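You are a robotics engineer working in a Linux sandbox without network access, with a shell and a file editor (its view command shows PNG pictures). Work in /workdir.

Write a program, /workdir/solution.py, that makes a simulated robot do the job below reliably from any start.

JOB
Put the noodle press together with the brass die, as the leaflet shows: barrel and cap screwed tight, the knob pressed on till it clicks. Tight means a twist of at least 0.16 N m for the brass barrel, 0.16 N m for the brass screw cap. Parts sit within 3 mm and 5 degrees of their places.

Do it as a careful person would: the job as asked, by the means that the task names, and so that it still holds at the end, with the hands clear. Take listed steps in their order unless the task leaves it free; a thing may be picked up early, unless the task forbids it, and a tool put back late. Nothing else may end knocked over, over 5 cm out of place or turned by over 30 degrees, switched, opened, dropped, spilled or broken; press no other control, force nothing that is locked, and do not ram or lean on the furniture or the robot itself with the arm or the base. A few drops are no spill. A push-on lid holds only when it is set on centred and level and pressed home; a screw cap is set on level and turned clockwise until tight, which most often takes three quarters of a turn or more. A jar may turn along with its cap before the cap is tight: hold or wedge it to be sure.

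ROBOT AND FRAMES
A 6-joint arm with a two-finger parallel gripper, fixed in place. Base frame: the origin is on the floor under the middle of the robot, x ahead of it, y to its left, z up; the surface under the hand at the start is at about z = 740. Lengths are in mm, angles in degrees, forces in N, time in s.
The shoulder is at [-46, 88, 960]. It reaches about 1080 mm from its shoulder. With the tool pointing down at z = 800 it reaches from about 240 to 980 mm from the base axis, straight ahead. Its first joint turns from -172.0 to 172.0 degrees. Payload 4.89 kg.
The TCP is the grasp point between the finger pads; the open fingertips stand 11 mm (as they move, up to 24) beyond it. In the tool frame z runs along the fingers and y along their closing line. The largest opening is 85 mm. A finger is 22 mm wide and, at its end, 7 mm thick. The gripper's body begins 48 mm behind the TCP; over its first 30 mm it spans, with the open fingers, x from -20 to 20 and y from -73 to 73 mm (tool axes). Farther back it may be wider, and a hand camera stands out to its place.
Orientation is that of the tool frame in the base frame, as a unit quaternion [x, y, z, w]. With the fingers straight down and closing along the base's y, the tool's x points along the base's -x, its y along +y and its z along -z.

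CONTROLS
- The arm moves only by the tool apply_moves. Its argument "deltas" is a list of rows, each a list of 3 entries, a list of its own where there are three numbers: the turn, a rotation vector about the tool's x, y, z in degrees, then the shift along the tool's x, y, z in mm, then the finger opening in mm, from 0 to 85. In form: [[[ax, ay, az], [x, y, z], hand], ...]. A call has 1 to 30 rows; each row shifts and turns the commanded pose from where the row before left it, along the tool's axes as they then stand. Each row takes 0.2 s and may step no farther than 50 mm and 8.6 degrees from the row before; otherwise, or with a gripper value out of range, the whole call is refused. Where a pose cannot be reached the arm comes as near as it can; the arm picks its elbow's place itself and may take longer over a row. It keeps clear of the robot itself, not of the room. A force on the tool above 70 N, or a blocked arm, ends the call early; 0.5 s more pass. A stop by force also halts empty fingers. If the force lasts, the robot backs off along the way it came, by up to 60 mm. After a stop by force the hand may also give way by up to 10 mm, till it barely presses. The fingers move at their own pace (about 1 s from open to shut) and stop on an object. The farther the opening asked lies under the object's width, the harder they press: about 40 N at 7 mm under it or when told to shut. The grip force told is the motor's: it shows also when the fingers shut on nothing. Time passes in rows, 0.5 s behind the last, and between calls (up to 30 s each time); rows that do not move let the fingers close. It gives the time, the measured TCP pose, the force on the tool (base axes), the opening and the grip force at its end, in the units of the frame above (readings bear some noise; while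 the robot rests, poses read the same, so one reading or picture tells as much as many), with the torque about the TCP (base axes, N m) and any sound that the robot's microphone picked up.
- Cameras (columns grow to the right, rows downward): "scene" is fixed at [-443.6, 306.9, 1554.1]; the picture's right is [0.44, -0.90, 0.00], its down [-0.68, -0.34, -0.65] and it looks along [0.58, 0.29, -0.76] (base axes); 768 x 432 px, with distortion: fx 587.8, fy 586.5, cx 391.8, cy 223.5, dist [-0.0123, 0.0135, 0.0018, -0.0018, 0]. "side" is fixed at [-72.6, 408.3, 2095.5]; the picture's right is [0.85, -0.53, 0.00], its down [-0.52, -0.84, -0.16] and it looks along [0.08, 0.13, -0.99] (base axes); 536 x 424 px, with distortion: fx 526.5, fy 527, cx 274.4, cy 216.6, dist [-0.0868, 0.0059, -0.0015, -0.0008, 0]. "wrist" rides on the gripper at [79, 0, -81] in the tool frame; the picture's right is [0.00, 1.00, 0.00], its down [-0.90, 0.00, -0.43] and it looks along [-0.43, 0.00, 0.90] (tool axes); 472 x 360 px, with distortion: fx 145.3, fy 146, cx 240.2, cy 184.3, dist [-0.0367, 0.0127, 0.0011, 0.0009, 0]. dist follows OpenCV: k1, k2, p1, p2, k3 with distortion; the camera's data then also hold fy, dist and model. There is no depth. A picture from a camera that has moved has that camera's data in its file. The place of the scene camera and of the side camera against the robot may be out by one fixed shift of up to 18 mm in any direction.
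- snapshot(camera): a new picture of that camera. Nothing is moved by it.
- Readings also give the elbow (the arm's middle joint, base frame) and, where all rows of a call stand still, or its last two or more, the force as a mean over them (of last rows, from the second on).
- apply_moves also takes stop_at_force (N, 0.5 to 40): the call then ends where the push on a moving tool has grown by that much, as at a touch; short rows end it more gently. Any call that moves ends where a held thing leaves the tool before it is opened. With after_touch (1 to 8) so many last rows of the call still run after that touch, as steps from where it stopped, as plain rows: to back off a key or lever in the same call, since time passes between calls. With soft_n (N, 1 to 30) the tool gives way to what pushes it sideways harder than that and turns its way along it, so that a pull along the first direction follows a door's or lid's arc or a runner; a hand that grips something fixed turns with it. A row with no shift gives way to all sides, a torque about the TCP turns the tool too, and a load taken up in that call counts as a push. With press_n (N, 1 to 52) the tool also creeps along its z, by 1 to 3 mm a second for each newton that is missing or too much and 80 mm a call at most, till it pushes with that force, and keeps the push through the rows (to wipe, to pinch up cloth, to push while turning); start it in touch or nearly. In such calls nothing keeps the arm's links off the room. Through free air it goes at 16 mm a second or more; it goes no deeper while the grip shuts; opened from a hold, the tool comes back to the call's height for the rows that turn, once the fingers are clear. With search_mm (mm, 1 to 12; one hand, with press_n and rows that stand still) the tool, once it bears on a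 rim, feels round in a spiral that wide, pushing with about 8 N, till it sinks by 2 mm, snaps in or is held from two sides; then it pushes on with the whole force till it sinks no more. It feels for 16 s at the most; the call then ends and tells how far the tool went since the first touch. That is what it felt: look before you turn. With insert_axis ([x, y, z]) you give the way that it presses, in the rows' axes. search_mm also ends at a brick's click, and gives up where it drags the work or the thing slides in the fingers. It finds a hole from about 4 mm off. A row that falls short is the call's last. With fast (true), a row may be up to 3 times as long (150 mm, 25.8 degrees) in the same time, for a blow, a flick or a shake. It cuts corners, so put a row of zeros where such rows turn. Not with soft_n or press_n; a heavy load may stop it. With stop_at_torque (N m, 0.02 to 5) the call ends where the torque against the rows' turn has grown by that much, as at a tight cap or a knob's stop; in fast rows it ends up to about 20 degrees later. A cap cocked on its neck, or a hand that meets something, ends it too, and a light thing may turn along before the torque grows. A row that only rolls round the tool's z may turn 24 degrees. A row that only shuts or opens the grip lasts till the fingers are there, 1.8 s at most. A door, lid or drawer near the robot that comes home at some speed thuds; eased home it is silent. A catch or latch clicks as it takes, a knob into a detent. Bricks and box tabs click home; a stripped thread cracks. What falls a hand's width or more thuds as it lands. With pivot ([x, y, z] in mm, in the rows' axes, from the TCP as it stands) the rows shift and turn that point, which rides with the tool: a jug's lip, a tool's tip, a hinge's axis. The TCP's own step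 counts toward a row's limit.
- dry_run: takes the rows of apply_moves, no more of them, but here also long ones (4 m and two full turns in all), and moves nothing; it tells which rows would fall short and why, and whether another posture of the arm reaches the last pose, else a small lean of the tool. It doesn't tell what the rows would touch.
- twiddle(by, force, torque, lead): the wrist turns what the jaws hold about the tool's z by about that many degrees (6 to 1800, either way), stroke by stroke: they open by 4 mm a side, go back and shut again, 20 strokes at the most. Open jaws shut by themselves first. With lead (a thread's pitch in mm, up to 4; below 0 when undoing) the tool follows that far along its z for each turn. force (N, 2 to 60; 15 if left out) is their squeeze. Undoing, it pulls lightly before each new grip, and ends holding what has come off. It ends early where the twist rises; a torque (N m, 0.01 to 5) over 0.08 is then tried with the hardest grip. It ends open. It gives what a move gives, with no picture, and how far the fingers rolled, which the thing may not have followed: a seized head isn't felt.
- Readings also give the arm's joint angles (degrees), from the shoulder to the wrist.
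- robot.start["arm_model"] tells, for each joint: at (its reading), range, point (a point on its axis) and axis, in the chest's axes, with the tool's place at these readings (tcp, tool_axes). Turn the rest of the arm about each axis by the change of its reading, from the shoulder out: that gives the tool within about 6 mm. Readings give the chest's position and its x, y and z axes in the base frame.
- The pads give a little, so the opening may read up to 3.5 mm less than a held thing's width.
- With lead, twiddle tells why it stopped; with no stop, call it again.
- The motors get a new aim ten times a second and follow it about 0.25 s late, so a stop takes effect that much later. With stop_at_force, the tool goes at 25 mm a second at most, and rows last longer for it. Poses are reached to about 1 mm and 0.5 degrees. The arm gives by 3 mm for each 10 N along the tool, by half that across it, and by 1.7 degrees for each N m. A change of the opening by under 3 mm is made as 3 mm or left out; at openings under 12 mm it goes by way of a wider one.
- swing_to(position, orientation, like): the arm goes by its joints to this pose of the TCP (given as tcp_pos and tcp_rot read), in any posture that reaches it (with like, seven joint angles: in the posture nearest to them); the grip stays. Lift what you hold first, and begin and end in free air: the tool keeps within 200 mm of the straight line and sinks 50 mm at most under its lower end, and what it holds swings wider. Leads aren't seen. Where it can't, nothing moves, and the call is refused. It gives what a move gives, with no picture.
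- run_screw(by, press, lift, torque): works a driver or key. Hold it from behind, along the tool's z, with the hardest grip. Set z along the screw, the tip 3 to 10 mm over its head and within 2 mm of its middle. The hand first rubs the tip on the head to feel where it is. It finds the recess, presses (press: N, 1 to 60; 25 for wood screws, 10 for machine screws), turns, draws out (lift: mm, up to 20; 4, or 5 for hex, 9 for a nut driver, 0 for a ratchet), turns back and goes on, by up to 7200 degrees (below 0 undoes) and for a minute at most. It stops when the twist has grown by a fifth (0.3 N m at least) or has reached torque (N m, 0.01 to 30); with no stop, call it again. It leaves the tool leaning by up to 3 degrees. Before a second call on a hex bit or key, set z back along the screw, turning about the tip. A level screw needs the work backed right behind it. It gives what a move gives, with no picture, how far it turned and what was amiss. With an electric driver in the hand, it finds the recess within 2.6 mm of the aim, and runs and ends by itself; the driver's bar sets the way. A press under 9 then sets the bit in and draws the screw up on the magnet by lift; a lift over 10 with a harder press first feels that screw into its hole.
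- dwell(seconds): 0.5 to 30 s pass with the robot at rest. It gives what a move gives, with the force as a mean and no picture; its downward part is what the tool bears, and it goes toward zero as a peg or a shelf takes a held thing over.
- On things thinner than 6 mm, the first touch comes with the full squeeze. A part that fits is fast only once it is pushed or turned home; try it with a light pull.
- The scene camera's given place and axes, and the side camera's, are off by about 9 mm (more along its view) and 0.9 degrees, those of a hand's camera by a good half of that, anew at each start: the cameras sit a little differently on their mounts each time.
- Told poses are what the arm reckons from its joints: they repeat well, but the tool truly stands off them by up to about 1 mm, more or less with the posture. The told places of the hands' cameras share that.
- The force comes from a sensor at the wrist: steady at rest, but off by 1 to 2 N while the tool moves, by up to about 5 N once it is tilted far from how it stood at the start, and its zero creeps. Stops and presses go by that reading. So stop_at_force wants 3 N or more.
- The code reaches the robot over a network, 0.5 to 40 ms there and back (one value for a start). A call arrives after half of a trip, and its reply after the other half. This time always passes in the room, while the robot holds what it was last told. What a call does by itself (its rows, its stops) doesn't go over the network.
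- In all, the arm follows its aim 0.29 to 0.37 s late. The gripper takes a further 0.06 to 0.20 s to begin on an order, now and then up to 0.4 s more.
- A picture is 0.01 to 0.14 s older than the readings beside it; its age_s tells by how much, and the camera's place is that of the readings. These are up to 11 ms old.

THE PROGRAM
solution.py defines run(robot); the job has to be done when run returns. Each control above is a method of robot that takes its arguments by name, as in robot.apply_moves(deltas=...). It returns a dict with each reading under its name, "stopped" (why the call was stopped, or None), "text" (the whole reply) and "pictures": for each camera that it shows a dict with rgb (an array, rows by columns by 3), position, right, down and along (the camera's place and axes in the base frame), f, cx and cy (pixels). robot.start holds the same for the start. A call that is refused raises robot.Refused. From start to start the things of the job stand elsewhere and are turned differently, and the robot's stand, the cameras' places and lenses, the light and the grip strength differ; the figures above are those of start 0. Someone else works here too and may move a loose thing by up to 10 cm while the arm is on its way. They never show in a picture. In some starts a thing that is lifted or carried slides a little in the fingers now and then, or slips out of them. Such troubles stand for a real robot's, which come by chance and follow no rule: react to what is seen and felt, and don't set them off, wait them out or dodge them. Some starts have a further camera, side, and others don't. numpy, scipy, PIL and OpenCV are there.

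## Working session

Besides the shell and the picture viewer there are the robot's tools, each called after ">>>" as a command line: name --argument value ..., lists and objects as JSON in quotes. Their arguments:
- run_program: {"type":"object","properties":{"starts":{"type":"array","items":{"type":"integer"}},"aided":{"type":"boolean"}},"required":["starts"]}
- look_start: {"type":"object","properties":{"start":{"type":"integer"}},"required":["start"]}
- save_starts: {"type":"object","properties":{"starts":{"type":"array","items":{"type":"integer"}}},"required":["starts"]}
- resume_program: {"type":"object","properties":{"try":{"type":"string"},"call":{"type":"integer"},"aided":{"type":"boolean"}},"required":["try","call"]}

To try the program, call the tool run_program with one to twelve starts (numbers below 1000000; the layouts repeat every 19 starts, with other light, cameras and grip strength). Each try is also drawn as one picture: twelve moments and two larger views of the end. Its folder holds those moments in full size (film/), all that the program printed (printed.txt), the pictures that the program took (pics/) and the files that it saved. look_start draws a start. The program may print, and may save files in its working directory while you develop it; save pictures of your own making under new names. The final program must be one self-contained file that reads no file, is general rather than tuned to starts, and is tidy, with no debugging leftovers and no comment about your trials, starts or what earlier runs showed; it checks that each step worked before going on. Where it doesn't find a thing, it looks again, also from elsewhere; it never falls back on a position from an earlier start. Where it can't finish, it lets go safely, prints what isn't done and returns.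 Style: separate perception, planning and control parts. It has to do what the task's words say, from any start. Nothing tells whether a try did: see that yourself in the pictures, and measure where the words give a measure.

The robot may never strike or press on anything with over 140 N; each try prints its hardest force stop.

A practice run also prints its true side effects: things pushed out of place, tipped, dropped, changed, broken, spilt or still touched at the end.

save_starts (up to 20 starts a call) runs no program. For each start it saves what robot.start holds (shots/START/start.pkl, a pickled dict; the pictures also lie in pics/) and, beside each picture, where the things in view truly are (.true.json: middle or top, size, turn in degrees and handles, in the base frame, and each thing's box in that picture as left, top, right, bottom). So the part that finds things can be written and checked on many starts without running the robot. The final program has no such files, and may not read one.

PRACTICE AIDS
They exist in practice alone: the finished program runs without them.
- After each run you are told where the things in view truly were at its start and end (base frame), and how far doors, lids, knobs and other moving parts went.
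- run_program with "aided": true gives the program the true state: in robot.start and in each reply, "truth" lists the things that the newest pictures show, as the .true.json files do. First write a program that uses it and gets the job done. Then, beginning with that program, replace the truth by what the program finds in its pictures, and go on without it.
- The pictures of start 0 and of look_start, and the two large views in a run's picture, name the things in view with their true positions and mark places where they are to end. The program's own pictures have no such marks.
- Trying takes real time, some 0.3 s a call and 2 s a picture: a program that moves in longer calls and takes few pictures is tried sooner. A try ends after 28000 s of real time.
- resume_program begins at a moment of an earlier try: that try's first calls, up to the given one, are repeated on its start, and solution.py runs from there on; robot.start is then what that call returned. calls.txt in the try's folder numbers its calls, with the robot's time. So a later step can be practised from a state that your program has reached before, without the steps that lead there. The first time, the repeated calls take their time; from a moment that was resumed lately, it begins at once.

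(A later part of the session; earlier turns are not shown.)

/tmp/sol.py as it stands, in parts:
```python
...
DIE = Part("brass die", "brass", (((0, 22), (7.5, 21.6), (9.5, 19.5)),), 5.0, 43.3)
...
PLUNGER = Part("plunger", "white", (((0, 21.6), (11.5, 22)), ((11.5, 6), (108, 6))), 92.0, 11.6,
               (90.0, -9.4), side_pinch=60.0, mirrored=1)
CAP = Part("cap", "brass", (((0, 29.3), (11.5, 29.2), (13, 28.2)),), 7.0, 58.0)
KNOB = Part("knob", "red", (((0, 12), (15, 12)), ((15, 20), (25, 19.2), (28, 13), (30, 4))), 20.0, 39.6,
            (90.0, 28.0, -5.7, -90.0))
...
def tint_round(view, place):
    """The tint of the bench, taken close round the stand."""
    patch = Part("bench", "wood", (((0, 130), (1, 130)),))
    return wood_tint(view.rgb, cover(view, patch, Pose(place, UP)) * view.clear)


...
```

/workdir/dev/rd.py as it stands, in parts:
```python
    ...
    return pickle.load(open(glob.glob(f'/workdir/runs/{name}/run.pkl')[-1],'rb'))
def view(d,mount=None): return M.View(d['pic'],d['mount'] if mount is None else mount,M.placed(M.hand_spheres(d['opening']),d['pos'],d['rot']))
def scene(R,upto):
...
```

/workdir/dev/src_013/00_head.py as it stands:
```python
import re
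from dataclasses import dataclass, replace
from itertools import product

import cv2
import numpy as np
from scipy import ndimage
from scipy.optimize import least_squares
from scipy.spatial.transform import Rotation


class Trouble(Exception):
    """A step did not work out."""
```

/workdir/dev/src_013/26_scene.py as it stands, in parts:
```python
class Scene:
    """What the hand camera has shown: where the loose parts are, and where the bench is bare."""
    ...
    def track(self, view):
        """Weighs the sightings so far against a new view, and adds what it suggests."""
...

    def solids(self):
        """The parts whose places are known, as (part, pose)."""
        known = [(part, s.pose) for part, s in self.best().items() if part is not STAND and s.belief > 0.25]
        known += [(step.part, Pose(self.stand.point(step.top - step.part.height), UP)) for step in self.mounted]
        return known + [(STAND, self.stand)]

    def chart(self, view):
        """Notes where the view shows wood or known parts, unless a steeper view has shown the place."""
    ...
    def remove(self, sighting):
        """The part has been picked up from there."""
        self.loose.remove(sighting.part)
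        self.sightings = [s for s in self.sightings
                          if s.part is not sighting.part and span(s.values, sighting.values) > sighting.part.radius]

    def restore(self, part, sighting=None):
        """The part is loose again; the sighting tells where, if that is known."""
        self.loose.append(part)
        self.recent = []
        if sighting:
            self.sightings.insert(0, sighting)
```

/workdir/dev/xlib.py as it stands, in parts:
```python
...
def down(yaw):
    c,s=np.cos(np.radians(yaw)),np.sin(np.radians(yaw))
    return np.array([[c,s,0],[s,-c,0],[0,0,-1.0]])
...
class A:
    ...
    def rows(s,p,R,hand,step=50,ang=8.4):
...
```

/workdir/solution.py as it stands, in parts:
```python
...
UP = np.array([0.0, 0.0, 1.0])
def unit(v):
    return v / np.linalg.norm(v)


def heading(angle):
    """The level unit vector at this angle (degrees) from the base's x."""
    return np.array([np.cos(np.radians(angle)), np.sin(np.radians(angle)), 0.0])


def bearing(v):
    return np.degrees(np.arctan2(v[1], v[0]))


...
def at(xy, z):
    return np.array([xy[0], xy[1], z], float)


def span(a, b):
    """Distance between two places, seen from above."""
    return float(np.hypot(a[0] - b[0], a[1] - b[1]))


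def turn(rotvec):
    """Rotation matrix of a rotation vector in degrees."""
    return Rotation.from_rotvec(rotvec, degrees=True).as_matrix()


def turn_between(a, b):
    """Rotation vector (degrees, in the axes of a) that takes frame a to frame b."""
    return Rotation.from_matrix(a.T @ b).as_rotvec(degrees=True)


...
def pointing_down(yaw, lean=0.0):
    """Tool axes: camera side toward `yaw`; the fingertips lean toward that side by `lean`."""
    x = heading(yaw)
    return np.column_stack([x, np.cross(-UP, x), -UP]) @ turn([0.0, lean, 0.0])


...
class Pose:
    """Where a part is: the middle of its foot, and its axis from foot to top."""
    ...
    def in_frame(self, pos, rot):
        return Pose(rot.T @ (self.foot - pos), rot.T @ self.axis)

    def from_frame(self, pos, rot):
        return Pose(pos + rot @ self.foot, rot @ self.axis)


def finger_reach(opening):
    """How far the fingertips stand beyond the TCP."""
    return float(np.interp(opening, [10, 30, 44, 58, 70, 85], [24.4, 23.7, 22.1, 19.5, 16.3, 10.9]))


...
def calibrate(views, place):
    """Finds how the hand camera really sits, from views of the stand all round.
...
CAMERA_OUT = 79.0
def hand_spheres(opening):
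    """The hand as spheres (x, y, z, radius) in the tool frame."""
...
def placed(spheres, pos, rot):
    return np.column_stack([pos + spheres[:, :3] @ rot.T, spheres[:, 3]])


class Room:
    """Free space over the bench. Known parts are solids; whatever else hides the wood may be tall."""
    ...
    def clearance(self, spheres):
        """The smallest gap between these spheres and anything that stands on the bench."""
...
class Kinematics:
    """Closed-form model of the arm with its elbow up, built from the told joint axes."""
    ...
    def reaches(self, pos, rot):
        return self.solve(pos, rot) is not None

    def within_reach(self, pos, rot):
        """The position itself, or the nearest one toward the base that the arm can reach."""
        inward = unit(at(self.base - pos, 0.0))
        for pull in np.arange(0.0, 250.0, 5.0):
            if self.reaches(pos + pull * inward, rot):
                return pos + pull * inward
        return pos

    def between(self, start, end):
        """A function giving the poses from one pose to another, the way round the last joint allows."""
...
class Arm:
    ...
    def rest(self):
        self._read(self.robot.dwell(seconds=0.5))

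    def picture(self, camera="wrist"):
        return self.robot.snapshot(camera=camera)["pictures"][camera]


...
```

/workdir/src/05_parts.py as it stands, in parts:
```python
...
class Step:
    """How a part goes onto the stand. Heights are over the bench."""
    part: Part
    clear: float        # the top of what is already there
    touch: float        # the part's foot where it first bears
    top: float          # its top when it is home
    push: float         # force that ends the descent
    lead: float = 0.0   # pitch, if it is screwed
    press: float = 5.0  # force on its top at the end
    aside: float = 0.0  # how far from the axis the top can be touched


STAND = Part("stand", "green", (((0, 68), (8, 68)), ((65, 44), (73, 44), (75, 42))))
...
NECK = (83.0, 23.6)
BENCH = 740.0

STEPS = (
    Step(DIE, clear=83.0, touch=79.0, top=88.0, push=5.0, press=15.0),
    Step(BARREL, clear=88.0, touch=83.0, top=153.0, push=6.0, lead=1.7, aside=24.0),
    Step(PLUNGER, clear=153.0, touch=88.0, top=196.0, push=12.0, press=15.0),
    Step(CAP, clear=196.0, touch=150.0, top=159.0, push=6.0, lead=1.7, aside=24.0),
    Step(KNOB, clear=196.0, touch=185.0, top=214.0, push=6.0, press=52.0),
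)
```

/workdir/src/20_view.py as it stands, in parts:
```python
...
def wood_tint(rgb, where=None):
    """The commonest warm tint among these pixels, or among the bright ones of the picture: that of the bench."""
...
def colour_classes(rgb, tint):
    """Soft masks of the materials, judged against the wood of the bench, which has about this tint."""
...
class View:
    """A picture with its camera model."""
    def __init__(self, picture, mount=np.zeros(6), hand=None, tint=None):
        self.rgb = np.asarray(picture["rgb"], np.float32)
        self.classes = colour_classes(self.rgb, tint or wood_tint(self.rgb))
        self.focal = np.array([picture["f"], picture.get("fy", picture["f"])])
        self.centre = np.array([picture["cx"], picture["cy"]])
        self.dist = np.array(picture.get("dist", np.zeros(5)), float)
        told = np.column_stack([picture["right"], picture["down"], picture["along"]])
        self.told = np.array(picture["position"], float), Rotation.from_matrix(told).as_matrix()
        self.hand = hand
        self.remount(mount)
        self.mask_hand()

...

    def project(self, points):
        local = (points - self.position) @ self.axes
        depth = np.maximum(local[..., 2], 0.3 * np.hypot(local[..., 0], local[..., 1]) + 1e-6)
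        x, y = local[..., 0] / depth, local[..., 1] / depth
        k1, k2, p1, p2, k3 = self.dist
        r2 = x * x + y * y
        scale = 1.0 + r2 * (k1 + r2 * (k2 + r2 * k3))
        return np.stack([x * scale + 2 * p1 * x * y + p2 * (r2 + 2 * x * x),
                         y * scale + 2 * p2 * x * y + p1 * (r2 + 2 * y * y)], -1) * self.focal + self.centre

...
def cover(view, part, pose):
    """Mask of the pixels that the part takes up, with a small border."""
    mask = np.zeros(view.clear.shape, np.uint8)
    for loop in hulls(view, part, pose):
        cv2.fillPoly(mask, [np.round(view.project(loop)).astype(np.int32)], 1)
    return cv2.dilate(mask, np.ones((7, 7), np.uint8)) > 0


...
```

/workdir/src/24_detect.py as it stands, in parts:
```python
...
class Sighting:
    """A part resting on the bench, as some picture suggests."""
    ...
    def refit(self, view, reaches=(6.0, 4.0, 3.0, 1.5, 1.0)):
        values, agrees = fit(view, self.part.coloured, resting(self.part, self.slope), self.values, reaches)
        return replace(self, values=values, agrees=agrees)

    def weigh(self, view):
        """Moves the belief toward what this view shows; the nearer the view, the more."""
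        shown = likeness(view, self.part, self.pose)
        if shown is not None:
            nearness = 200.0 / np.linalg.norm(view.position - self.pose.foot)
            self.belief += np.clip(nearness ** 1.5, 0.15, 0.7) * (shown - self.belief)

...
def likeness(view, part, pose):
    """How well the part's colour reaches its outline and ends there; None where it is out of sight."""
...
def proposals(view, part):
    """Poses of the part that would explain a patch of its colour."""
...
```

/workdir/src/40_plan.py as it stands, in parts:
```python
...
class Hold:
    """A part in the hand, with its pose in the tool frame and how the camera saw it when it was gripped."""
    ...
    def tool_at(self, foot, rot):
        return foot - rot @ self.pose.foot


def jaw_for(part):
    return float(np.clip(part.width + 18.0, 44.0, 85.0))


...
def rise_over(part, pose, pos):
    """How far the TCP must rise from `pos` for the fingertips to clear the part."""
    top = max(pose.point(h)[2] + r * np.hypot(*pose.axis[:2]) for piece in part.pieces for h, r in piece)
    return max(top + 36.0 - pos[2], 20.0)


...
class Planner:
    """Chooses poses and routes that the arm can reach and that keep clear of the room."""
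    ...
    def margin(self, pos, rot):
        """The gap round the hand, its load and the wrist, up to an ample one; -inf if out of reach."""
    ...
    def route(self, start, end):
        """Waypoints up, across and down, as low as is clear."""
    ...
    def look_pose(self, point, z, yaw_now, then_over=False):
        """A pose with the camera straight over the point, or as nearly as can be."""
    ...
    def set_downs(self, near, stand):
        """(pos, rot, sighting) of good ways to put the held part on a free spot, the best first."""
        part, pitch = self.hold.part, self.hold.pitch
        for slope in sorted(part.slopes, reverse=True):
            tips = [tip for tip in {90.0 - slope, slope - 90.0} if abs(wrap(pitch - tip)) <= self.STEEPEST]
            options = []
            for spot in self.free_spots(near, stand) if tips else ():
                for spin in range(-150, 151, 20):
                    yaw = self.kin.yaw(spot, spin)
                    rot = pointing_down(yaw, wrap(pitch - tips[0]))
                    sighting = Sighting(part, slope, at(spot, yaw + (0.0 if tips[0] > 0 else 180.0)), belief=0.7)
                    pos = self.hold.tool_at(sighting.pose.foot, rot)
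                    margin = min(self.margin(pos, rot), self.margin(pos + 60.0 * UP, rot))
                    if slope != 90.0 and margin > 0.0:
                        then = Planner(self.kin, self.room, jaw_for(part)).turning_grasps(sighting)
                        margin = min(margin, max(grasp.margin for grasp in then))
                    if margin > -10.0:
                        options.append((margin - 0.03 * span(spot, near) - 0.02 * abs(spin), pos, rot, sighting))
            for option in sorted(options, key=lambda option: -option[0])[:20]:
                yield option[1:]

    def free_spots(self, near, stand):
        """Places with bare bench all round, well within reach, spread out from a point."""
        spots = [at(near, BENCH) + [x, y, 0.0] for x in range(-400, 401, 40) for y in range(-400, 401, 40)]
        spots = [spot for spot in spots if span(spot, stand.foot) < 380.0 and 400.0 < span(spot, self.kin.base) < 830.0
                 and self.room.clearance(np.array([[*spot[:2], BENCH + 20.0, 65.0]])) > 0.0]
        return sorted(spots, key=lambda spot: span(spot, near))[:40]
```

```bash
cd /workdir && python3 - <<'E'
def sub(f,a,b):
    s=open(f).read(); assert a in s,(f,a); open(f,'w').write(s.replace(a,b,1))
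def cut(f,a,b,new):
    s=open(f).read(); i=s.index(a); j=s.index(b,i) if b else len(s); open(f,'w').write(s[:i]+new+s[j:])
f='src/40_plan.py'
sub(f,'if slope != 90.0 and margin > 0.0:','if abs(slope) != 90.0 and margin > 0.0:')
sub(f,'for spot in self.free_spots(near, stand) if tips else ():','for cost, spot in self.free_spots(near, stand) if tips else ():')
sub(f,'''                    if margin > -10.0:
                        options.append((margin - 0.03 * span(spot, near) - 0.02 * abs(spin), pos, rot, sighting))''',
'''                    if margin > 0.0:
                        options.append((margin - cost - 0.02 * abs(spin), pos, rot, sighting))''')
cut(f,'    def free_spots',None,'''    def free_spots(self, near, stand):
        """(cost, place) with bare bench all round and well within reach: roomy ones near a point first."""
        spots = []
        for x, y in product(range(-360, 361, 40), repeat=2):
            spot = stand.foot + [x, y, 0.0]
            room = self.room.clearance(np.array([[*spot[:2], BENCH + 20.0, 60.0]]))
            if room > 0.0 and 400.0 < span(spot, self.kin.base) < 830.0:
                spots.append((0.03 * span(spot, near) - 0.08 * min(room, 60.0), spot))
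        return sorted(spots, key=lambda item: item[0])[:40]


''')
f='src/20_view.py'
sub(f,'''        self.classes = colour_classes(self.rgb, tint or wood_tint(self.rgb))
''','''        self.classes = colour_classes(self.rgb, tint or wood_tint(self.rgb))
''')
f='src/05_parts.py'
sub(f,'''    aside: float = 0.0  # how far from the axis the top can be touched
''','''    aside: float = 0.0  # how far from the axis the top can be touched
    clicks: bool = False
''')
sub(f,'press=52.0),','press=52.0, clicks=True),')
sub(f,'BENCH = 740.0\n','BENCH = 740.0\nTWIST = 0.24    # N m; half as much again as counts as tight\n')
E
cat > src/50_arm.py <<'E'
# ----------------------------------------------------------------------------
# Control
# ----------------------------------------------------------------------------

LOW, HIGH, TOP = BENCH + 150.0, BENCH + 245.0, BENCH + 305.0


class Arm:
    """Moves in base coordinates, keeping track of the commanded pose and of what the fingers hold."""

    def __init__(self, robot):
        self.robot = robot
        self.kin = Kinematics(robot.start)
        self.hold = None
        self.sounds = []
        self._read(robot.start)
        self.jaw = min(85.0, self.opening)
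        self.aim = (self.pos, self.rot)

    def _read(self, reply):
        self.pos = np.array(reply["tcp_pos"], float)
        self.rot = Rotation.from_quat(reply["tcp_rot"]).as_matrix()
        self.opening = reply["opening"]
        self.sounds += re.findall(r"heard: (.*)", reply["text"])

    def _call(self, control, **arguments):
        try:
            reply = getattr(self.robot, control)(**arguments)
        except self.robot.Refused as refusal:
            raise Trouble(f"the robot refused a call ({refusal})") from refusal
        self._read(reply)
        return reply

    def _row(self, turned=(0, 0, 0), shift=(0, 0, 0)):
        return [[float(v) for v in turned], [float(v) for v in shift], float(self.jaw)]

    def _rows(self, pos, rot, step, eased):
        pose, length, turned = self.kin.between(self.aim, (pos, rot))
        count = max(1, int(np.ceil(max(length / step, turned / 8.4))))
        weights = np.r_[0.3, 0.6, np.ones(count - 1), 0.6, 0.3] if eased and count > 1 else np.ones(count)
        rows, (last_pos, last_rot) = [], self.aim
        for fraction in np.cumsum(weights) / weights.sum():
            next_pos, next_rot = pose(fraction)
            rows.append(self._row(turn_between(last_rot, next_rot), last_rot.T @ (next_pos - last_pos)))
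            last_pos, last_rot = next_pos, next_rot
        return rows

    def _send(self, rows, **options):
        """Runs the rows. Returns why they were stopped, or None."""
        for first in range(0, len(rows), 30):
            stopped = self._call("apply_moves", deltas=rows[first:first + 30], **options)["stopped"]
            if stopped and "left the tool" in stopped and self.hold:
                self.aim = (self.pos, self.rot)
                raise Trouble(f"the {self.hold.part.name} slipped out of the fingers")
            if stopped:
                return stopped
        return None

    def move(self, pos, rot=None, step=45.0):
        """A move through free air; it ends at rest."""
        rot = self.aim[1] if rot is None else rot
        stopped = self._send(self._rows(pos, rot, step, eased=True) + [self._row()])
        miss, twist = self.pos - pos, turn_between(rot, self.rot)
        if stopped or np.linalg.norm(miss) > 6.0:
            self.aim = (self.pos, self.rot)
            if stopped or np.linalg.norm(miss) > 15.0:
                raise Trouble(f"a move fell short ({stopped})")
            return
        trust = 0.8 if np.linalg.norm(miss) > 0.8 else 0.4
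        self.aim = (pos + trust * miss, rot @ turn(twist * (0.8 if np.linalg.norm(twist) > 0.45 else 0.3)))

    def rise_to(self, z, step=45.0):
        """Goes straight up to this height, as far as it is within reach."""
        if z > self.pos[2] + 1.0:
            self.move(self.kin.within_reach(at(self.aim[0], z), self.aim[1]), step=step)

    def feel(self, pos, force, step=3.0):
        """A slow straight move that ends at a touch. Returns whether it touched."""
        origin, rot = self.aim
        stopped = self._send(self._rows(pos, rot, step, eased=False), stop_at_force=force)
        way = unit(pos - origin)
        self.aim = (origin + way * ((self.pos - origin) @ way) if stopped else pos, rot)
        return bool(stopped)

    def press(self, force, search=None):
        """Pushes along the tool with this force; with `search`, it first feels round for the way in."""
        options = {"search_mm": search} if search else {}
        self._send([self._row()] * 10, press_n=force, **options)
        self.aim = (self.pos, self.aim[1])

    def twiddle(self, by, torque, lead):
        """Turns the held part stroke by stroke. Returns how far it went and whether the twist ended it."""
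        reply = self._call("twiddle", by=by, force=30, torque=torque, lead=lead)
        self.aim, self.jaw = (self.pos, self.rot), min(85.0, self.opening)
        return abs(reply.get("fingers rolled", 0.0)), "twist" in (reply["stopped"] or "")

    def set_jaw(self, opening):
        self.jaw = float(np.clip(opening, 0.0, 85.0))
        self._send([self._row()])

    def grip(self, part):
        """Shuts the fingers firmly. Returns whether they have the part."""
        self.set_jaw(part.width - 12.0)
        return self.has(part)

    def has(self, part):
        return abs(self.opening - part.width) < 3.5

    def picture(self, camera):
        return self._call("snapshot", camera=camera)["pictures"][camera]

    @property
    def yaw(self):
        return bearing(self.rot[:, 0])

    @property
    def load(self):
        """The held part's pose in the base frame."""
        return self.hold.pose.from_frame(self.pos, self.rot)


E
git mv 2>/dev/null; rm src/60_eyes.py
cat > src/60_lookout.py <<'E'
class Lookout:
    """Takes the hand camera about the bench and keeps the scene up to date."""

    def __init__(self, arm, cameras):
        self.arm, self.kin = arm, arm.kin
        self.fixed_cameras = [name for name in cameras if name != "wrist"]
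        self.mount, self.tint, self.scene = np.zeros(6), None, None

    def view(self):
        arm = self.arm
        return View(arm.picture("wrist"), self.mount, placed(hand_spheres(arm.opening), arm.pos, arm.rot), self.tint)

    def stand_guesses(self):
        """Where the fixed cameras, and the hand's from where it is, show the stand; the likeliest first."""
        views = [View(self.arm.picture(name)) for name in self.fixed_cameras] + [self.view()]
        found = [(likeness(view, STAND, s.pose), s.values) for view in views for s in proposals(view, STAND)]
        return [at(values, BENCH) for _, values in sorted(found, key=lambda item: -item[0])]

    def circle_stand(self, place):
        """Views of the stand from all round and from straight above, following it as they show it."""
        arm, views = self.arm, []
        for index, (spin, out, z) in enumerate(((-90, 190, HIGH), (0, 190, HIGH), (90, 190, HIGH),
                                                (130, 0, LOW), (0, 0, LOW), (-130, 0, LOW))):
            rot = pointing_down(self.kin.yaw(place, spin))
            pos = at(place, z) + (out - CAMERA_OUT) * rot[:, 0]
            if index == 0:
                arm.move(self.kin.within_reach(at(arm.pos, TOP), arm.rot))
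                arm.move(self.kin.within_reach(at(pos, TOP), rot), rot)
            arm.move(self.kin.within_reach(pos, rot), rot)
            if index == 0:
                self.tint = tint_round(self.view(), place)
            view = self.view()
            seen = max(proposals(view, STAND), key=lambda s: likeness(view, STAND, s.pose), default=None)
            if seen and span(seen.values, place) < (30.0 if views else 150.0):
                views.append(view)
                place = at(seen.values, BENCH)
            elif len(views) < index or index > 2:
                return None
        return views, place

    def get_bearings(self):
        """Finds the stand, calibrates the hand camera on it and takes stock of the bench."""
        for attempt in range(8):
            self.tint = None
            guesses = self.stand_guesses()
            if not guesses:
                self.arm.rise_to(TOP + 60.0)
                rot = pointing_down(self.kin.yaw(self.arm.pos, (0, 90, -90, 150)[attempt % 4]))
                self.arm.move(self.kin.within_reach(self.arm.pos, rot), rot)
                continue
            circled = self.circle_stand(guesses[attempt // 2 % len(guesses)])
            if circled:
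                views, place = circled
                mount, stand, agrees = calibrate(views, place)
                if agrees > 0.8 - 0.04 * attempt:
                    self.mount, self.scene = mount, Scene(stand)
                    for view in views:
                        self.scene.track(view)
                    for view in views:
                        self.scene.chart(view)
                    return
        raise Trouble("the stand was not found")

    def planner(self, opening=None, without=None):
        return Planner(self.kin, Room(self.scene, without), opening or self.arm.opening, self.arm.hold)

    def travel(self, pos, rot):
        arm = self.arm
        for via_pos, via_rot in self.planner(max(arm.opening, arm.jaw)).route(arm.aim, (pos, rot)):
            if np.linalg.norm(via_pos - arm.aim[0]) > 2.0 or not np.allclose(via_rot, arm.aim[1], atol=0.02):
                arm.move(via_pos, via_rot)

    def look(self, chart=True):
        """Takes a picture and brings the scene up to date with what it shows beside the hand and its load."""
        view = self.view()
        beside = view.without(self.arm.hold.part, self.arm.load) if self.arm.hold else view
        self.scene.track(beside)
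        if chart:
            self.scene.chart(beside)
        return view

    def look_down_on(self, point, z, then_over=False):
        self.travel(*self.planner().look_pose(point, z, self.arm.yaw, then_over))
        return self.look()

    def search(self, part, radius):
        """Looks over the bench in a ring round the stand, until the part shows."""
        centre = self.scene.stand.foot
        for angle in bearing(self.kin.base - centre) + np.array([0.0, 55.0, 110.0, -55.0, -110.0, 180.0]):
            point = centre + radius * heading(angle)
            if span(point, self.kin.base) < 350.0:
                continue
            planner = self.planner()
            pos, rot = planner.look_pose(point, HIGH, angle)
            if planner.margin(pos, rot) > 5.0:
                self.travel(pos, rot)
                self.look()
                guess = self.scene.best().get(part)
                if guess and guess.belief > 0.5:
                    return

    def locate(self, part):
        """Finds a loose part and measures its place from straight above."""
        radii = [180.0, 330.0, 480.0]
        for attempt in range(11):
            guess = self.scene.best().get(part)
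            if guess is None or guess.belief < 0.25 or attempt in (3, 6):
                if not radii:
                    break
                self.search(part, radii.pop(0))
                continue
            view = self.look_down_on(guess.values, LOW + 0.4 * max(part.height - 75.0, 0.0))
            found = self.scene.measure(view, guess)
            if found:
                return found
        raise Trouble(f"the {part.name} was not found")

    def measure_stand(self, view):
        """The stand's pose; None if the view does not show it where it was thought to be."""
        if self.arm.hold:
            view = view.without(self.arm.hold.part, self.arm.load)
        sighting = Sighting(STAND, 90.0, at(self.scene.stand.foot, 0.0)).refit(view)
        return sighting.pose if sighting.agrees > 0.6 else None


E
cat > src/70_handler.py <<'E'
class Handler:
    """Picks loose parts up, stands them upright and puts them down."""

    def __init__(self, lookout):
        self.lookout, self.arm, self.scene = lookout, lookout.arm, lookout.scene
        self.failed = []            # grasps on which the fingers met something
        self.slide_limit = 2.6      # pixels
        self.safe_height = BENCH    # above this the hand is free to move aside

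    def held_fit(self, view, start):
        return fit_held(view, self.arm.hold.part, self.arm.load, self.arm.rot[:, 1], start)

    def check_hold(self, view):
        """Makes sure that the part is still in the fingers, and as it was gripped."""
        hold = self.arm.hold
        if not self.arm.has(hold.part):
            raise Trouble(f"the {hold.part.name} slipped out of the fingers")
        if self.held_fit(view, hold.seen)[1] > self.slide_limit:
            self.slide_limit += 0.5
            raise Trouble(f"the {hold.part.name} slid in the fingers")

    def pick(self, sighting, must_turn):
        arm, part = self.arm, sighting.part
        grasp = self.lookout.planner(jaw_for(part), part).grasp(sighting, arm.yaw, self.failed, must_turn)
        arm.jaw = jaw_for(part)
        self.lookout.travel(grasp.above, grasp.rot)
        self.safe_height = grasp.above[2]
        if not sighting.stays(self.lookout.look(chart=False)):
            self.scene.doubted.append(sighting)
            raise Trouble(f"the {part.name} is not where it was seen")
        if arm.feel(grasp.pos, 7.0, step=4.0):
            self.failed.append(grasp)
            raise Trouble(f"the fingers met something beside the {part.name}")
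        if not arm.grip(part):
            self.scene.doubted.append(sighting)
            raise Trouble(f"the fingers missed the {part.name}")
        gripped = sighting.pose.in_frame(arm.pos, arm.rot)
        arm.hold = Hold(part, Pose(gripped.foot * [1, 0, 1], unit(gripped.axis * [1, 0, 1])))
        self.scene.remove(sighting)
        arm.hold.seen = self.held_fit(self.lookout.view(), np.zeros(2))[0]
        arm.move(grasp.above, step=20.0)

    def release(self, z):
        """Opens the fingers round the part and draws them straight up to this height."""
        part, self.arm.hold = self.arm.hold.part, None
        self.arm.set_jaw(part.width + 14.0)
        self.arm.rise_to(z, step=15.0)

    def set_down(self):
        """Puts the held part on a free spot, as nearly upright as the hold allows."""
        arm, part, planner = self.arm, self.arm.hold.part, self.lookout.planner()
        for pos, rot, sighting in planner.set_downs(arm.pos, self.scene.stand):
            try:
                planner.route(arm.aim, (pos + 25.0 * UP, rot))
            except Trouble:
                continue
            self.lookout.travel(pos + 25.0 * UP, rot)
            self.safe_height = pos[2] + rise_over(part, sighting.pose, pos)
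            arm.feel(pos - 12.0 * UP, 4.0, step=1.5)
            self.scene.restore(part, sighting)
            self.release(self.safe_height)
            return
        raise Trouble(f"there is no free spot for the {part.name}")

    def fetch(self, part):
        """Ends with the part hanging upright in the hand, in line with the tool."""
        last_slope = None
        for _ in range(7):
            sighting = self.lookout.locate(part)
            self.pick(sighting, must_turn=sighting.slope == last_slope)
            if sighting.slope == 90.0 and abs(self.arm.hold.pitch) < 3.0:
                return
            last_slope = sighting.slope
            self.set_down()
        raise Trouble(f"the {part.name} could not be stood upright")

    def clear_hand(self):
        """Lifts clear and puts down whatever is still in the fingers."""
        arm = self.arm
        if arm.hold and not arm.grip(arm.hold.part):
            self.scene.restore(arm.hold.part)
            arm.hold = None
        if not arm.hold:
            arm.set_jaw(arm.opening + 20.0)
        arm.rise_to(self.safe_height, step=15.0)
        if arm.hold:
            self.set_down()


E
cat > src/80_job.py <<'E'
class Assembler:
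    """Puts the parts onto the stand, one step of the leaflet after the other."""

    def __init__(self, handler):
        self.handler, self.lookout, self.arm, self.scene = handler, handler.lookout, handler.arm, handler.scene

    def bring(self, step):
        """Carries the held part to just over its place."""
        arm, lookout = self.arm, self.lookout
        for _ in range(5):
            z = max(arm.hold.tool_at(at((0, 0), BENCH + step.clear + 14.0), arm.rot)[2], LOW)
            view = lookout.look_down_on(self.scene.stand.foot, z, then_over=True)
            self.handler.check_hold(view)
            stand = lookout.measure_stand(view)
            if stand is None:
                lookout.search(STAND, 150.0)
                continue
            self.scene.stand, off = stand, at(stand.foot - view.position, 0.0)
            if np.linalg.norm(off) > 45.0 and arm.kin.reaches(arm.pos + off, arm.rot):
                continue
            rot = pointing_down(arm.yaw, arm.hold.pitch)
            arm.move(arm.hold.tool_at(stand.point(step.clear + 12.0), rot), rot, step=20.0)
            self.handler.safe_height = arm.pos[2]
            view = lookout.look(chart=False)
            self.handler.check_hold(view)
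            again = lookout.measure_stand(view)
            if again and span(again.foot, stand.foot) < 3.0:
                return
        raise Trouble("the stand was not found again")

    def insert(self, step):
        """Lowers the held part until it bears, feeling for the way in where it sticks."""
        arm = self.arm
        for searched in range(3):
            arm.feel(arm.aim[0] + (BENCH + step.touch - 4.0 - arm.load.foot[2]) * UP, step.push, step=1.8)
            if arm.load.foot[2] < BENCH + step.touch + 2.2:
                return
            if searched < 2:
                arm.press(max(step.push, 8.0), search=4.0)
        raise Trouble(f"the {step.part.name} does not go in")

    def screw(self, step):
        """Turns the part clockwise until the twist says that it is tight."""
        turned = 0.0
        for _ in range(4):
            rolled, tight = self.arm.twiddle(720.0, TWIST, step.lead)
            turned += rolled
            if tight and turned > 180.0:
                return
            if tight:
                break
        self.unscrew(step)
        raise Trouble(f"the {step.part.name} does not run on its thread")

    def unscrew(self, step):
        self.arm.twiddle(-1440.0, 0.5, -step.lead)

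    def press_home(self, step, start):
        """Feels for the part's top with the shut fingers, from this height down, and presses on it.

        Returns the height of the top over the bench, or None if nothing is there."""
        arm, reach = self.arm, finger_reach(0.0)
        rot = pointing_down(arm.yaw)
        top = self.scene.stand.point(step.top + reach) + step.aside * rot[:, 0]
        self.handler.safe_height = BENCH + max(start, step.clear) + reach + 12.0
        arm.rise_to(self.handler.safe_height)
        arm.set_jaw(0.0)
        arm.move(at(top, arm.aim[0][2]), rot)
        touched = arm.feel(top + 5.0 * UP, 5.0, step=4.0) or arm.feel(top - 4.0 * UP, 5.0, step=1.2)
        if touched and step.press > 5.0 and arm.pos[2] < top[2] + 6.0:
            arm.sounds.clear()
            for _ in range(3):
                arm.press(step.press)
                arm.move(arm.aim[0] + 4.0 * UP)
                if arm.sounds or not step.clicks:
                    break
            touched = arm.feel(top - 4.0 * UP, 5.0, step=1.2)
        height = arm.pos[2] - reach - BENCH
        arm.rise_to(self.handler.safe_height + 10.0)
        arm.jaw = 85.0
        return height if touched else None

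    def take_off(self, step, hold, top):
        """Grips a part that sits badly, as it was held before, and frees it."""
        arm, part = self.arm, step.part
        rot = pointing_down(arm.yaw, hold.pitch)
        pos = hold.tool_at(self.scene.stand.point(top - part.height), rot)
        arm.jaw = jaw_for(part)
        arm.move(at(pos, arm.aim[0][2]), rot)
        arm.feel(pos, 7.0)
        self.handler.safe_height = hold.tool_at(self.scene.stand.point(step.clear + 14.0), rot)[2]
        arm.hold = hold
        if arm.grip(part) and step.lead:
            self.unscrew(step)

    def check_seat(self, step, hold, start):
        """Presses the part home and measures how it sits; one that sits badly is taken off again."""
        top = self.press_home(step, start)
        if top is None:
            self.scene.restore(step.part)
            raise Trouble(f"the {step.part.name} is not on the press")
        unheard = step.clicks and not self.arm.sounds
        if top > step.top + (0.8 if unheard else 2.2):
            self.take_off(step, hold, top)
            raise Trouble(f"the {step.part.name} is not home")
        self.scene.mounted.append(step)

    def install(self, step):
        arm = self.arm
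        self.handler.fetch(step.part)
        hold = arm.hold
        try:
            self.bring(step)
            self.insert(step)
        except Trouble:
            if arm.has(step.part) or span(arm.pos, self.scene.stand.foot) > 40.0:
                raise
            arm.hold = None
            self.check_seat(step, hold, step.clear + step.part.height)
            return
        if step.lead:
            self.screw(step)
        self.handler.release(self.handler.safe_height + 30.0)
        self.check_seat(step, hold, step.top)

    def assemble(self):
        for step in STEPS:
            for _ in range(8):
                try:
                    self.handler.clear_hand()
                    self.install(step)
                    break
                except Trouble as trouble:
                    print(f"Trying again: {trouble}.")
            else:
                raise Trouble(f"the {step.part.name} could not be fitted")

    def leave(self):
        """Ends with an empty hand, well clear of the bench."""
        for _ in range(3):
            try:
                self.handler.clear_hand()
                self.arm.rise_to(TOP + 30.0)
                return
            except Trouble as trouble:
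                print(f"While letting go: {trouble}.")


def run(robot):
    lookout = Lookout(Arm(robot), robot.start["pictures"])
    try:
        lookout.get_bearings()
        assembler = Assembler(Handler(lookout))
        try:
            assembler.assemble()
        finally:
            assembler.leave()
    except Trouble as trouble:
        done = lookout.scene.mounted if lookout.scene else []
        print(f"Stopped: {trouble}. Not fitted: {', '.join(step.part.name for step in STEPS if step not in done)}.")
    else:
        print("The noodle press is put together.")
E
python3 - <<'E'
def sub(f,a,b):
    s=open(f).read(); assert a in s,(f,a); open(f,'w').write(s.replace(a,b,1))
sub('/workdir/src/20_view.py','''    def project(self, points):''','''    def without(self, part, pose):
        """This view with the part masked out."""
        view = copy(self)
        view.clear = self.clear * ~cover(self, part, pose)
        return view

    def project(self, points):''')
sub('/workdir/src/00_head.py','from dataclasses','from copy import copy\nfrom dataclasses')
sub('/workdir/src/24_detect.py','''    def weigh(self, view):''','''    def stays(self, view):
        """Whether a new view still shows the part there."""
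        shown = likeness(view, self.part.coloured, self.pose) or 0.0
        return shown > 0.4 and span(self.refit(view).values, self.values) < 5.0

    def weigh(self, view):''')
sub('/workdir/src/26_scene.py','''    def solids(self):''','''    def measure(self, view, guess):
        """The part's exact pose in a view from straight above a guess; None if it does not show there."""
        def shown(sighting):
            return likeness(view, guess.part, sighting.pose) or 0.0

        near = [s.refit(view) for s in self.sightings if s.part is guess.part and span(s.values, guess.values) < 30.0]
        best = max(near, key=lambda s: s.agrees + shown(s) + s.belief, default=None)
        return best if best and best.agrees > 0.65 and shown(best) > 0.4 else None

    def solids(self):''')
sub('/workdir/src/26_scene.py','''        self.loose.append(part)
''','''        if part not in self.loose:
            self.loose.append(part)
''')
E
cat > dev/hook.py <<'E'


# ---- debugging hook
import pickle, time, traceback
_LOG=open('log.txt','w'); _D=[]; _T={}; _L=[None]; _ctx=[]; _R=[None]
def log(*a):
    print(f'{_R[0].t:6.1f}',*[np.round(x,1).tolist() if isinstance(x,np.ndarray) else round(float(x),2) if isinstance(x,float) else x for x in a],file=_LOG,flush=True)
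_N={'stand':'press stand','brass die':'brass noodle die','barrel':'brass barrel','plunger':'plunger','cap':'brass screw cap','knob':'red knob'}
def _true(part):
    t=_T.get(_N[part.name]); return (t['centre'],t['tilt'],t['yaw']) if t else None
class _Robot:
    def __init__(s,r): s.r=r; s.start=r.start; s.n=0; s.t=0.; s.Refused=r.Refused; _R[0]=s
    def __getattr__(s,k):
        def f(**kw):
            rep=getattr(s.r,k)(**kw); s.n+=1; s.t=rep.get('t',s.t); s.reply=rep
            for t in rep.get('truth') or []: _T[t['name']]=t
            if k=='snapshot':
                l=_L[0]; a=l.arm; pic=dict(rep['pictures'][kw['camera']]); pic['rgb']=np.array(pic['rgb'])
                _D.append(dict(name='/'.join(_ctx),cam=kw['camera'],pic=pic,pos=a.pos,rot=a.rot,opening=a.opening,truth=dict(_T),mount=l.mount,tint=l.tint,call=s.n,
                   hold=a.hold and (a.hold.part.name,a.hold.pose.foot,a.hold.pose.axis),stand=l.scene and l.scene.stand.foot))
            elif rep['stopped'] or 'heard' in rep['text'] or k=='twiddle' or 'press_n' in kw:
                log('   #',s.n,k,{a:b for a,b in kw.items() if a!='deltas'},np.array(rep['tcp_pos']),'F',np.array(rep['ft_force']),'Tz',rep['torque'][2],'o',rep['opening'],(rep['stopped'] or '')[:60],re.findall(r'heard: .*|fingers rolled: .*|search.*',rep['text']))
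            return rep
        return f
def _wrap(cls,name,after=None):
    f=getattr(cls,name)
    def g(s,*a,**k):
        _ctx.append(name)
        try:
            r=f(s,*a,**k)
            if after: log(name,f'#{_R[0].n} p{len(_D)-1}',*after(s,r,*a))
            return r
        except Trouble as e:
            if not hasattr(e,'told'): log('/'.join(_ctx),f'#{_R[0].n} p{len(_D)-1}','TROUBLE',e); e.told=1
            raise
        finally: _ctx.pop()
    setattr(cls,name,g)
_wrap(Lookout,'get_bearings',lambda s,r:(s.mount,s.scene.stand.foot,_true(STAND),{p.name:round(float(g.belief),2) for p,g in s.scene.best().items()}))
_wrap(Lookout,'locate',lambda s,r,p:(p.name,r.slope,r.values,r.agrees,_true(p)))
_wrap(Lookout,'search',lambda s,r,p,rad:(p.name,rad))
_wrap(Handler,'pick',lambda s,r,*a:(s.arm.opening,s.arm.hold.pose.foot,'pitch',s.arm.hold.pitch,'spin',_R[0].reply['joint angles'][-1]))
_wrap(Handler,'set_down',lambda s,r:(s.arm.pos,s.scene.sightings[0].slope,s.scene.sightings[0].values))
_wrap(Assembler,'bring',lambda s,r,st:(s.scene.stand.foot,_true(STAND),'held',_true(st.part)))
_wrap(Assembler,'insert',lambda s,r,st:(s.arm.load.foot[2]-740,s.arm.pos))
_wrap(Assembler,'screw'); _wrap(Assembler,'take_off',lambda s,r,*a:(s.arm.opening,)); _wrap(Assembler,'check_seat'); _wrap(Handler,'clear_hand')
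_wrap(Assembler,'press_home',lambda s,r,st,z:(st.part.name,r,st.top))
_fh=fit_held
def fit_held(view,part,*a):
    r=_fh(view,part,*a)
    if r[1]>1.5 and 'pick' not in _ctx: log('   held',f'p{len(_D)-1}',r[0]-a[-1],r[1],_true(part))
    return r
_init=Lookout.__init__
def _i(s,*a): _init(s,*a); _L[0]=s
Lookout.__init__=_i
_run=run
def run(robot):
    for t in robot.start.get('truth') or []: _T[t['name']]=t
    try: _run(_Robot(robot))
    except Exception: traceback.print_exc(file=_LOG); print('CRASH'); _LOG.flush()
    st={k:v for k,v in robot.start.items()}
    pickle.dump(dict(start=st,D=_D),open('run.pkl','wb')); log('cpu',time.process_time())
E
cat > dev/build.sh <<'E'
#!/bin/bash
cd /workdir; cat src/*.py > solution.py
[ "$1" = final ] || cat dev/hook.py $1 >> solution.py
python3 -m pyflakes solution.py 2>/dev/null; python3 -m py_compile solution.py && wc -l solution.py
E
sed -i "s/d\['pos'\],d\['rot'\]))$/d['pos'],d['rot']),d.get('tint'))/" dev/rd.py; grep "def view" dev/rd.py; python3 -c "import pyflakes" 
```

```text
def view(d,mount=None): return M.View(d['pic'],d['mount'] if mount is None else mount,M.placed(M.hand_spheres(d['opening']),d['pos'],d['rot']),d.get('tint'))Traceback (most recent call last):
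  File "<string>", line 1, in <module>
    import pyflakes
ModuleNotFoundError: No module named 'pyflakes'
```

```bash
cd /workdir && python3 - <<'E'
def sub(f,a,b):
    s=open(f).read(); assert a in s,(f,a); open(f,'w').write(s.replace(a,b,1))
sub('src/80_job.py','        arm.jaw = 85.0\n','')
sub('src/60_lookout.py','''        radii = [180.0, 330.0, 480.0]
''','''        self.arm.jaw = 85.0
        radii = [180.0, 330.0, 480.0]
''')
E
cat > dev/droptest.py <<'E'


def _drops(self):
    arm,h,lo=self.arm,self.handler,self.lookout
    rng=np.random.default_rng(int(abs(self.scene.stand.foot[0])*1000))
    def fetch(part):
        for k in range(3):
            try: h.clear_hand(); h.fetch(part); return True
            except Trouble as e:
                if 'not found' in str(e): break
        h.clear_hand(); return False
    for part,lean in SEQ:
        if not fetch(part): log('NOFETCH',part.name); continue
        pl=lo.planner(); spots=pl.free_spots(self.scene.stand.foot,self.scene.stand)
        spot=max(spots,key=lambda s:pl.room.clearance(np.array([[*s[1][:2],BENCH+20,60.]])))[1]
        rot=pointing_down(arm.kin.yaw(spot,rng.uniform(-120,120)),-lean)
        try:
            lo.travel(arm.hold.tool_at(at(spot,BENCH+rng.uniform(*HT)),rot),rot)
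        except Trouble: continue
        h.safe_height=arm.pos[2]; arm.hold=None; arm.set_jaw(part.width+6); arm._call('dwell',seconds=2); self.scene.restore(part)
        h.clear_hand(); arm.jaw=85; lo.look_down_on(spot,HIGH); t=_true(part); log('DROPPED',part.name,lean,t,f'p{len(_D)-1}')
        if SHOOT:
            try:
                for k in range(2):
                    rot=pointing_down(arm.kin.yaw(t[0],(-60,60)[k])); lo.travel(at(t[0],LOW+30)+60*rot[:,0],rot); lo.look()
                lo.look_down_on(t[0],LOW)
            except Trouble: pass
        ok=fetch(part); log('RESULT',part.name,'tilt',t[1],'OK' if ok else 'FAIL',_true(part))
        h.clear_hand()
Assembler.assemble=_drops
SHOOT=True; HT=(70,150)
SEQ=[(CAP,55),(DIE,55),(KNOB,30),(PLUNGER,40)]
E
dev/build.sh dev/droptest.py
```

```text
1599 solution.py
```

>>> run_program --starts '[46,39,43,45]' --aided true

```text
start 46: the program ran to its end; ended at 0 s after 1 calls; force stops 0; side effects: none; picture: runs/014_start46/film.png
truly, at the start (base frame, mm): press stand middle [46.0, 749.0, 781.0], turned -9.0 degrees; brass noodle die middle [-3.0, 606.0, 745.0], turned 103.0 degrees; plunger middle [301.0, 858.0, 794.0], turned -91.0 degrees; brass barrel middle [-156.0, 788.0, 768.0], turned -36.0 degrees; brass screw cap middle [76.0, 516.0, 747.0], turned 161.0 degrees; red knob middle [116.0, 614.0, 755.0], turned -43.0 degrees; steel ribbon die middle [-120.0, 695.0, 745.0], turned 0.0 degrees
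truly, at the end (base frame, mm): press stand middle [46.0, 749.0, 781.0], turned -9.0 degrees; brass noodle die middle [-3.0, 606.0, 745.0], turned 103.0 degrees; plunger middle [301.0, 858.0, 794.0], turned -91.0 degrees; brass barrel middle [-156.0, 788.0, 768.0], turned -36.0 degrees; brass screw cap middle [76.0, 516.0, 747.0], turned 161.0 degrees; red knob middle [116.0, 614.0, 755.0], turned -43.0 degrees; steel ribbon die middle [-120.0, 695.0, 745.0], turned 0.0 degrees
CRASH

start 39: the program ran to its end; ended at 0 s after 1 calls; force stops 0; side effects: none; picture: runs/014_start39/film.png
truly, at the start (base frame, mm): press stand middle [-8.0, 781.0, 781.0], turned 12.0 degrees; brass noodle die middle [126.0, 673.0, 745.0], turned -88.0 degrees; plunger middle [297.0, 678.0, 794.0], turned 6.0 degrees; brass barrel middle [-78.0, 572.0, 768.0], turned -103.0 degrees; brass screw cap middle [130.0, 582.0, 747.0], turned -56.0 degrees; red knob middle [320.0, 830.0, 755.0], turned -144.0 degrees; steel ribbon die middle [-170.0, 745.0, 745.0], turned 0.0 degrees
truly, at the end (base frame, mm): press stand middle [-8.0, 781.0, 781.0], turned 12.0 degrees; brass noodle die middle [126.0, 673.0, 745.0], turned -88.0 degrees; plunger middle [297.0, 678.0, 794.0], turned 6.0 degrees; brass barrel middle [-78.0, 572.0, 768.0], turned -103.0 degrees; brass screw cap middle [130.0, 582.0, 747.0], turned -56.0 degrees; red knob middle [320.0, 830.0, 755.0], turned -144.0 degrees; steel ribbon die middle [-170.0, 745.0, 745.0], turned 0.0 degrees
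CRASH

start 43: the program ran to its end; ended at 0 s after 1 calls; force stops 0; side effects: none; picture: runs/014_start43/film.png
truly, at the start (base frame, mm): press stand middle [47.0, 783.0, 781.0], turned 7.0 degrees; brass noodle die middle [-132.0, 890.0, 745.0], turned -90.0 degrees; plunger middle [66.0, 595.0, 794.0], turned -150.0 degrees; brass barrel middle [-94.0, 661.0, 768.0], turned 129.0 degrees; brass screw cap middle [268.0, 852.0, 747.0], turned 119.0 degrees; red knob middle [168.0, 686.0, 755.0], turned -116.0 degrees; long green strip middle [418.0, 740.0, 764.0], turned 90.0 degrees; long green strip middle [454.0, 740.0, 764.0], turned 90.0 degrees; long green strip middle [490.0, 740.0, 764.0], turned 90.0 degrees
truly, at the end (base frame, mm): press stand middle [47.0, 783.0, 781.0], turned 7.0 degrees; brass noodle die middle [-132.0, 890.0, 745.0], turned -90.0 degrees; plunger middle [66.0, 595.0, 794.0], turned -150.0 degrees; brass barrel middle [-94.0, 661.0, 768.0], turned 129.0 degrees; brass screw cap middle [268.0, 852.0, 747.0], turned 119.0 degrees; red knob middle [168.0, 686.0, 755.0], turned -116.0 degrees; long green strip middle [418.0, 740.0, 764.0], turned 90.0 degrees; long green strip middle [454.0, 740.0, 764.0], turned 90.0 degrees; long green strip middle [490.0, 740.0, 764.0], turned 90.0 degrees
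CRASH

start 45: the program ran to its end; ended at 0 s after 1 calls; force stops 0; side effects: none; picture: runs/014_start45/film.png
truly, at the start (base frame, mm): press stand middle [82.0, 742.0, 781.0], turned -23.0 degrees; brass noodle die middle [11.0, 531.0, 745.0], turned -21.0 degrees; plunger middle [248.0, 741.0, 794.0], turned -52.0 degrees; brass barrel middle [109.0, 570.0, 768.0], turned -135.0 degrees; brass screw cap middle [295.0, 545.0, 747.0], turned -80.0 degrees; red knob middle [235.0, 653.0, 755.0], turned -26.0 degrees; steel ribbon die middle [-120.0, 695.0, 745.0], turned 0.0 degrees
truly, at the end (base frame, mm): press stand middle [82.0, 742.0, 781.0], turned -23.0 degrees; brass noodle die middle [11.0, 531.0, 745.0], turned -21.0 degrees; plunger middle [248.0, 741.0, 794.0], turned -52.0 degrees; brass barrel middle [109.0, 570.0, 768.0], turned -135.0 degrees; brass screw cap middle [295.0, 545.0, 747.0], turned -80.0 degrees; red knob middle [235.0, 653.0, 755.0], turned -26.0 degrees; steel ribbon die middle [-120.0, 695.0, 745.0], turned 0.0 degrees
CRASH
```

```bash
cd /workdir && tail -5 runs/014_start45/log.txt; python3 - <<'E'
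def sub(f,a,b):
    s=open(f).read(); assert a in s,(f,a); open(f,'w').write(s.replace(a,b,1))
sub('src/50_arm.py','self._call("snapshot", camera=camera)','self.robot.snapshot(camera=camera)')
sub('dev/hook.py','s.reply=rep','s.reply=rep if k!="snapshot" else getattr(s,"reply")')
sub('dev/hook.py','s.t=0.;','s.t=0.; s.reply=r.start;')
E
dev/build.sh dev/droptest.py; rm -rf runs/014_*
```

```text
  File "solution.py", line 1030, in _read
    self.pos = np.array(reply["tcp_pos"], float)
                        ~~~~~^^^^^^^^^^^
KeyError: 'tcp_pos'
   0.0 cpu 0.53
1599 solution.py
```

>>> run_program --starts '[46]' --aided true

```text
start 46: the program ran to its end; ended at 519 s after 277 calls; force stops 0; side effects: none; picture: runs/015_start46/film.png
truly, at the start (base frame, mm): press stand middle [46.0, 749.0, 781.0], turned -9.0 degrees; brass noodle die middle [-3.0, 606.0, 745.0], turned 103.0 degrees; plunger middle [301.0, 858.0, 794.0], turned -91.0 degrees; brass barrel middle [-156.0, 788.0, 768.0], turned -36.0 degrees; brass screw cap middle [76.0, 516.0, 747.0], turned 161.0 degrees; red knob middle [116.0, 614.0, 755.0], turned -43.0 degrees; steel ribbon die middle [-120.0, 695.0, 745.0], turned 0.0 degrees
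truly, at the end (base frame, mm): press stand middle [46.0, 749.0, 781.0], turned -9.0 degrees; brass noodle die middle [-4.0, 606.0, 745.0], turned 103.0 degrees; plunger middle [158.0, 766.0, 754.0], turned 51.0 degrees; brass barrel middle [-156.0, 788.0, 768.0], turned -36.0 degrees; brass screw cap middle [-194.0, 508.0, 747.0], turned -74.0 degrees; red knob middle [167.0, 549.0, 755.0], turned -19.0 degrees; steel ribbon die middle [-120.0, 695.0, 745.0], turned 0.0 degrees; noodle press leaflet middle [22.0, 977.0, 873.0], turned 9.0 degrees; dough trough middle [-360.0, 865.0, 775.0], turned 2.0 degrees
The noodle press is put together.
```

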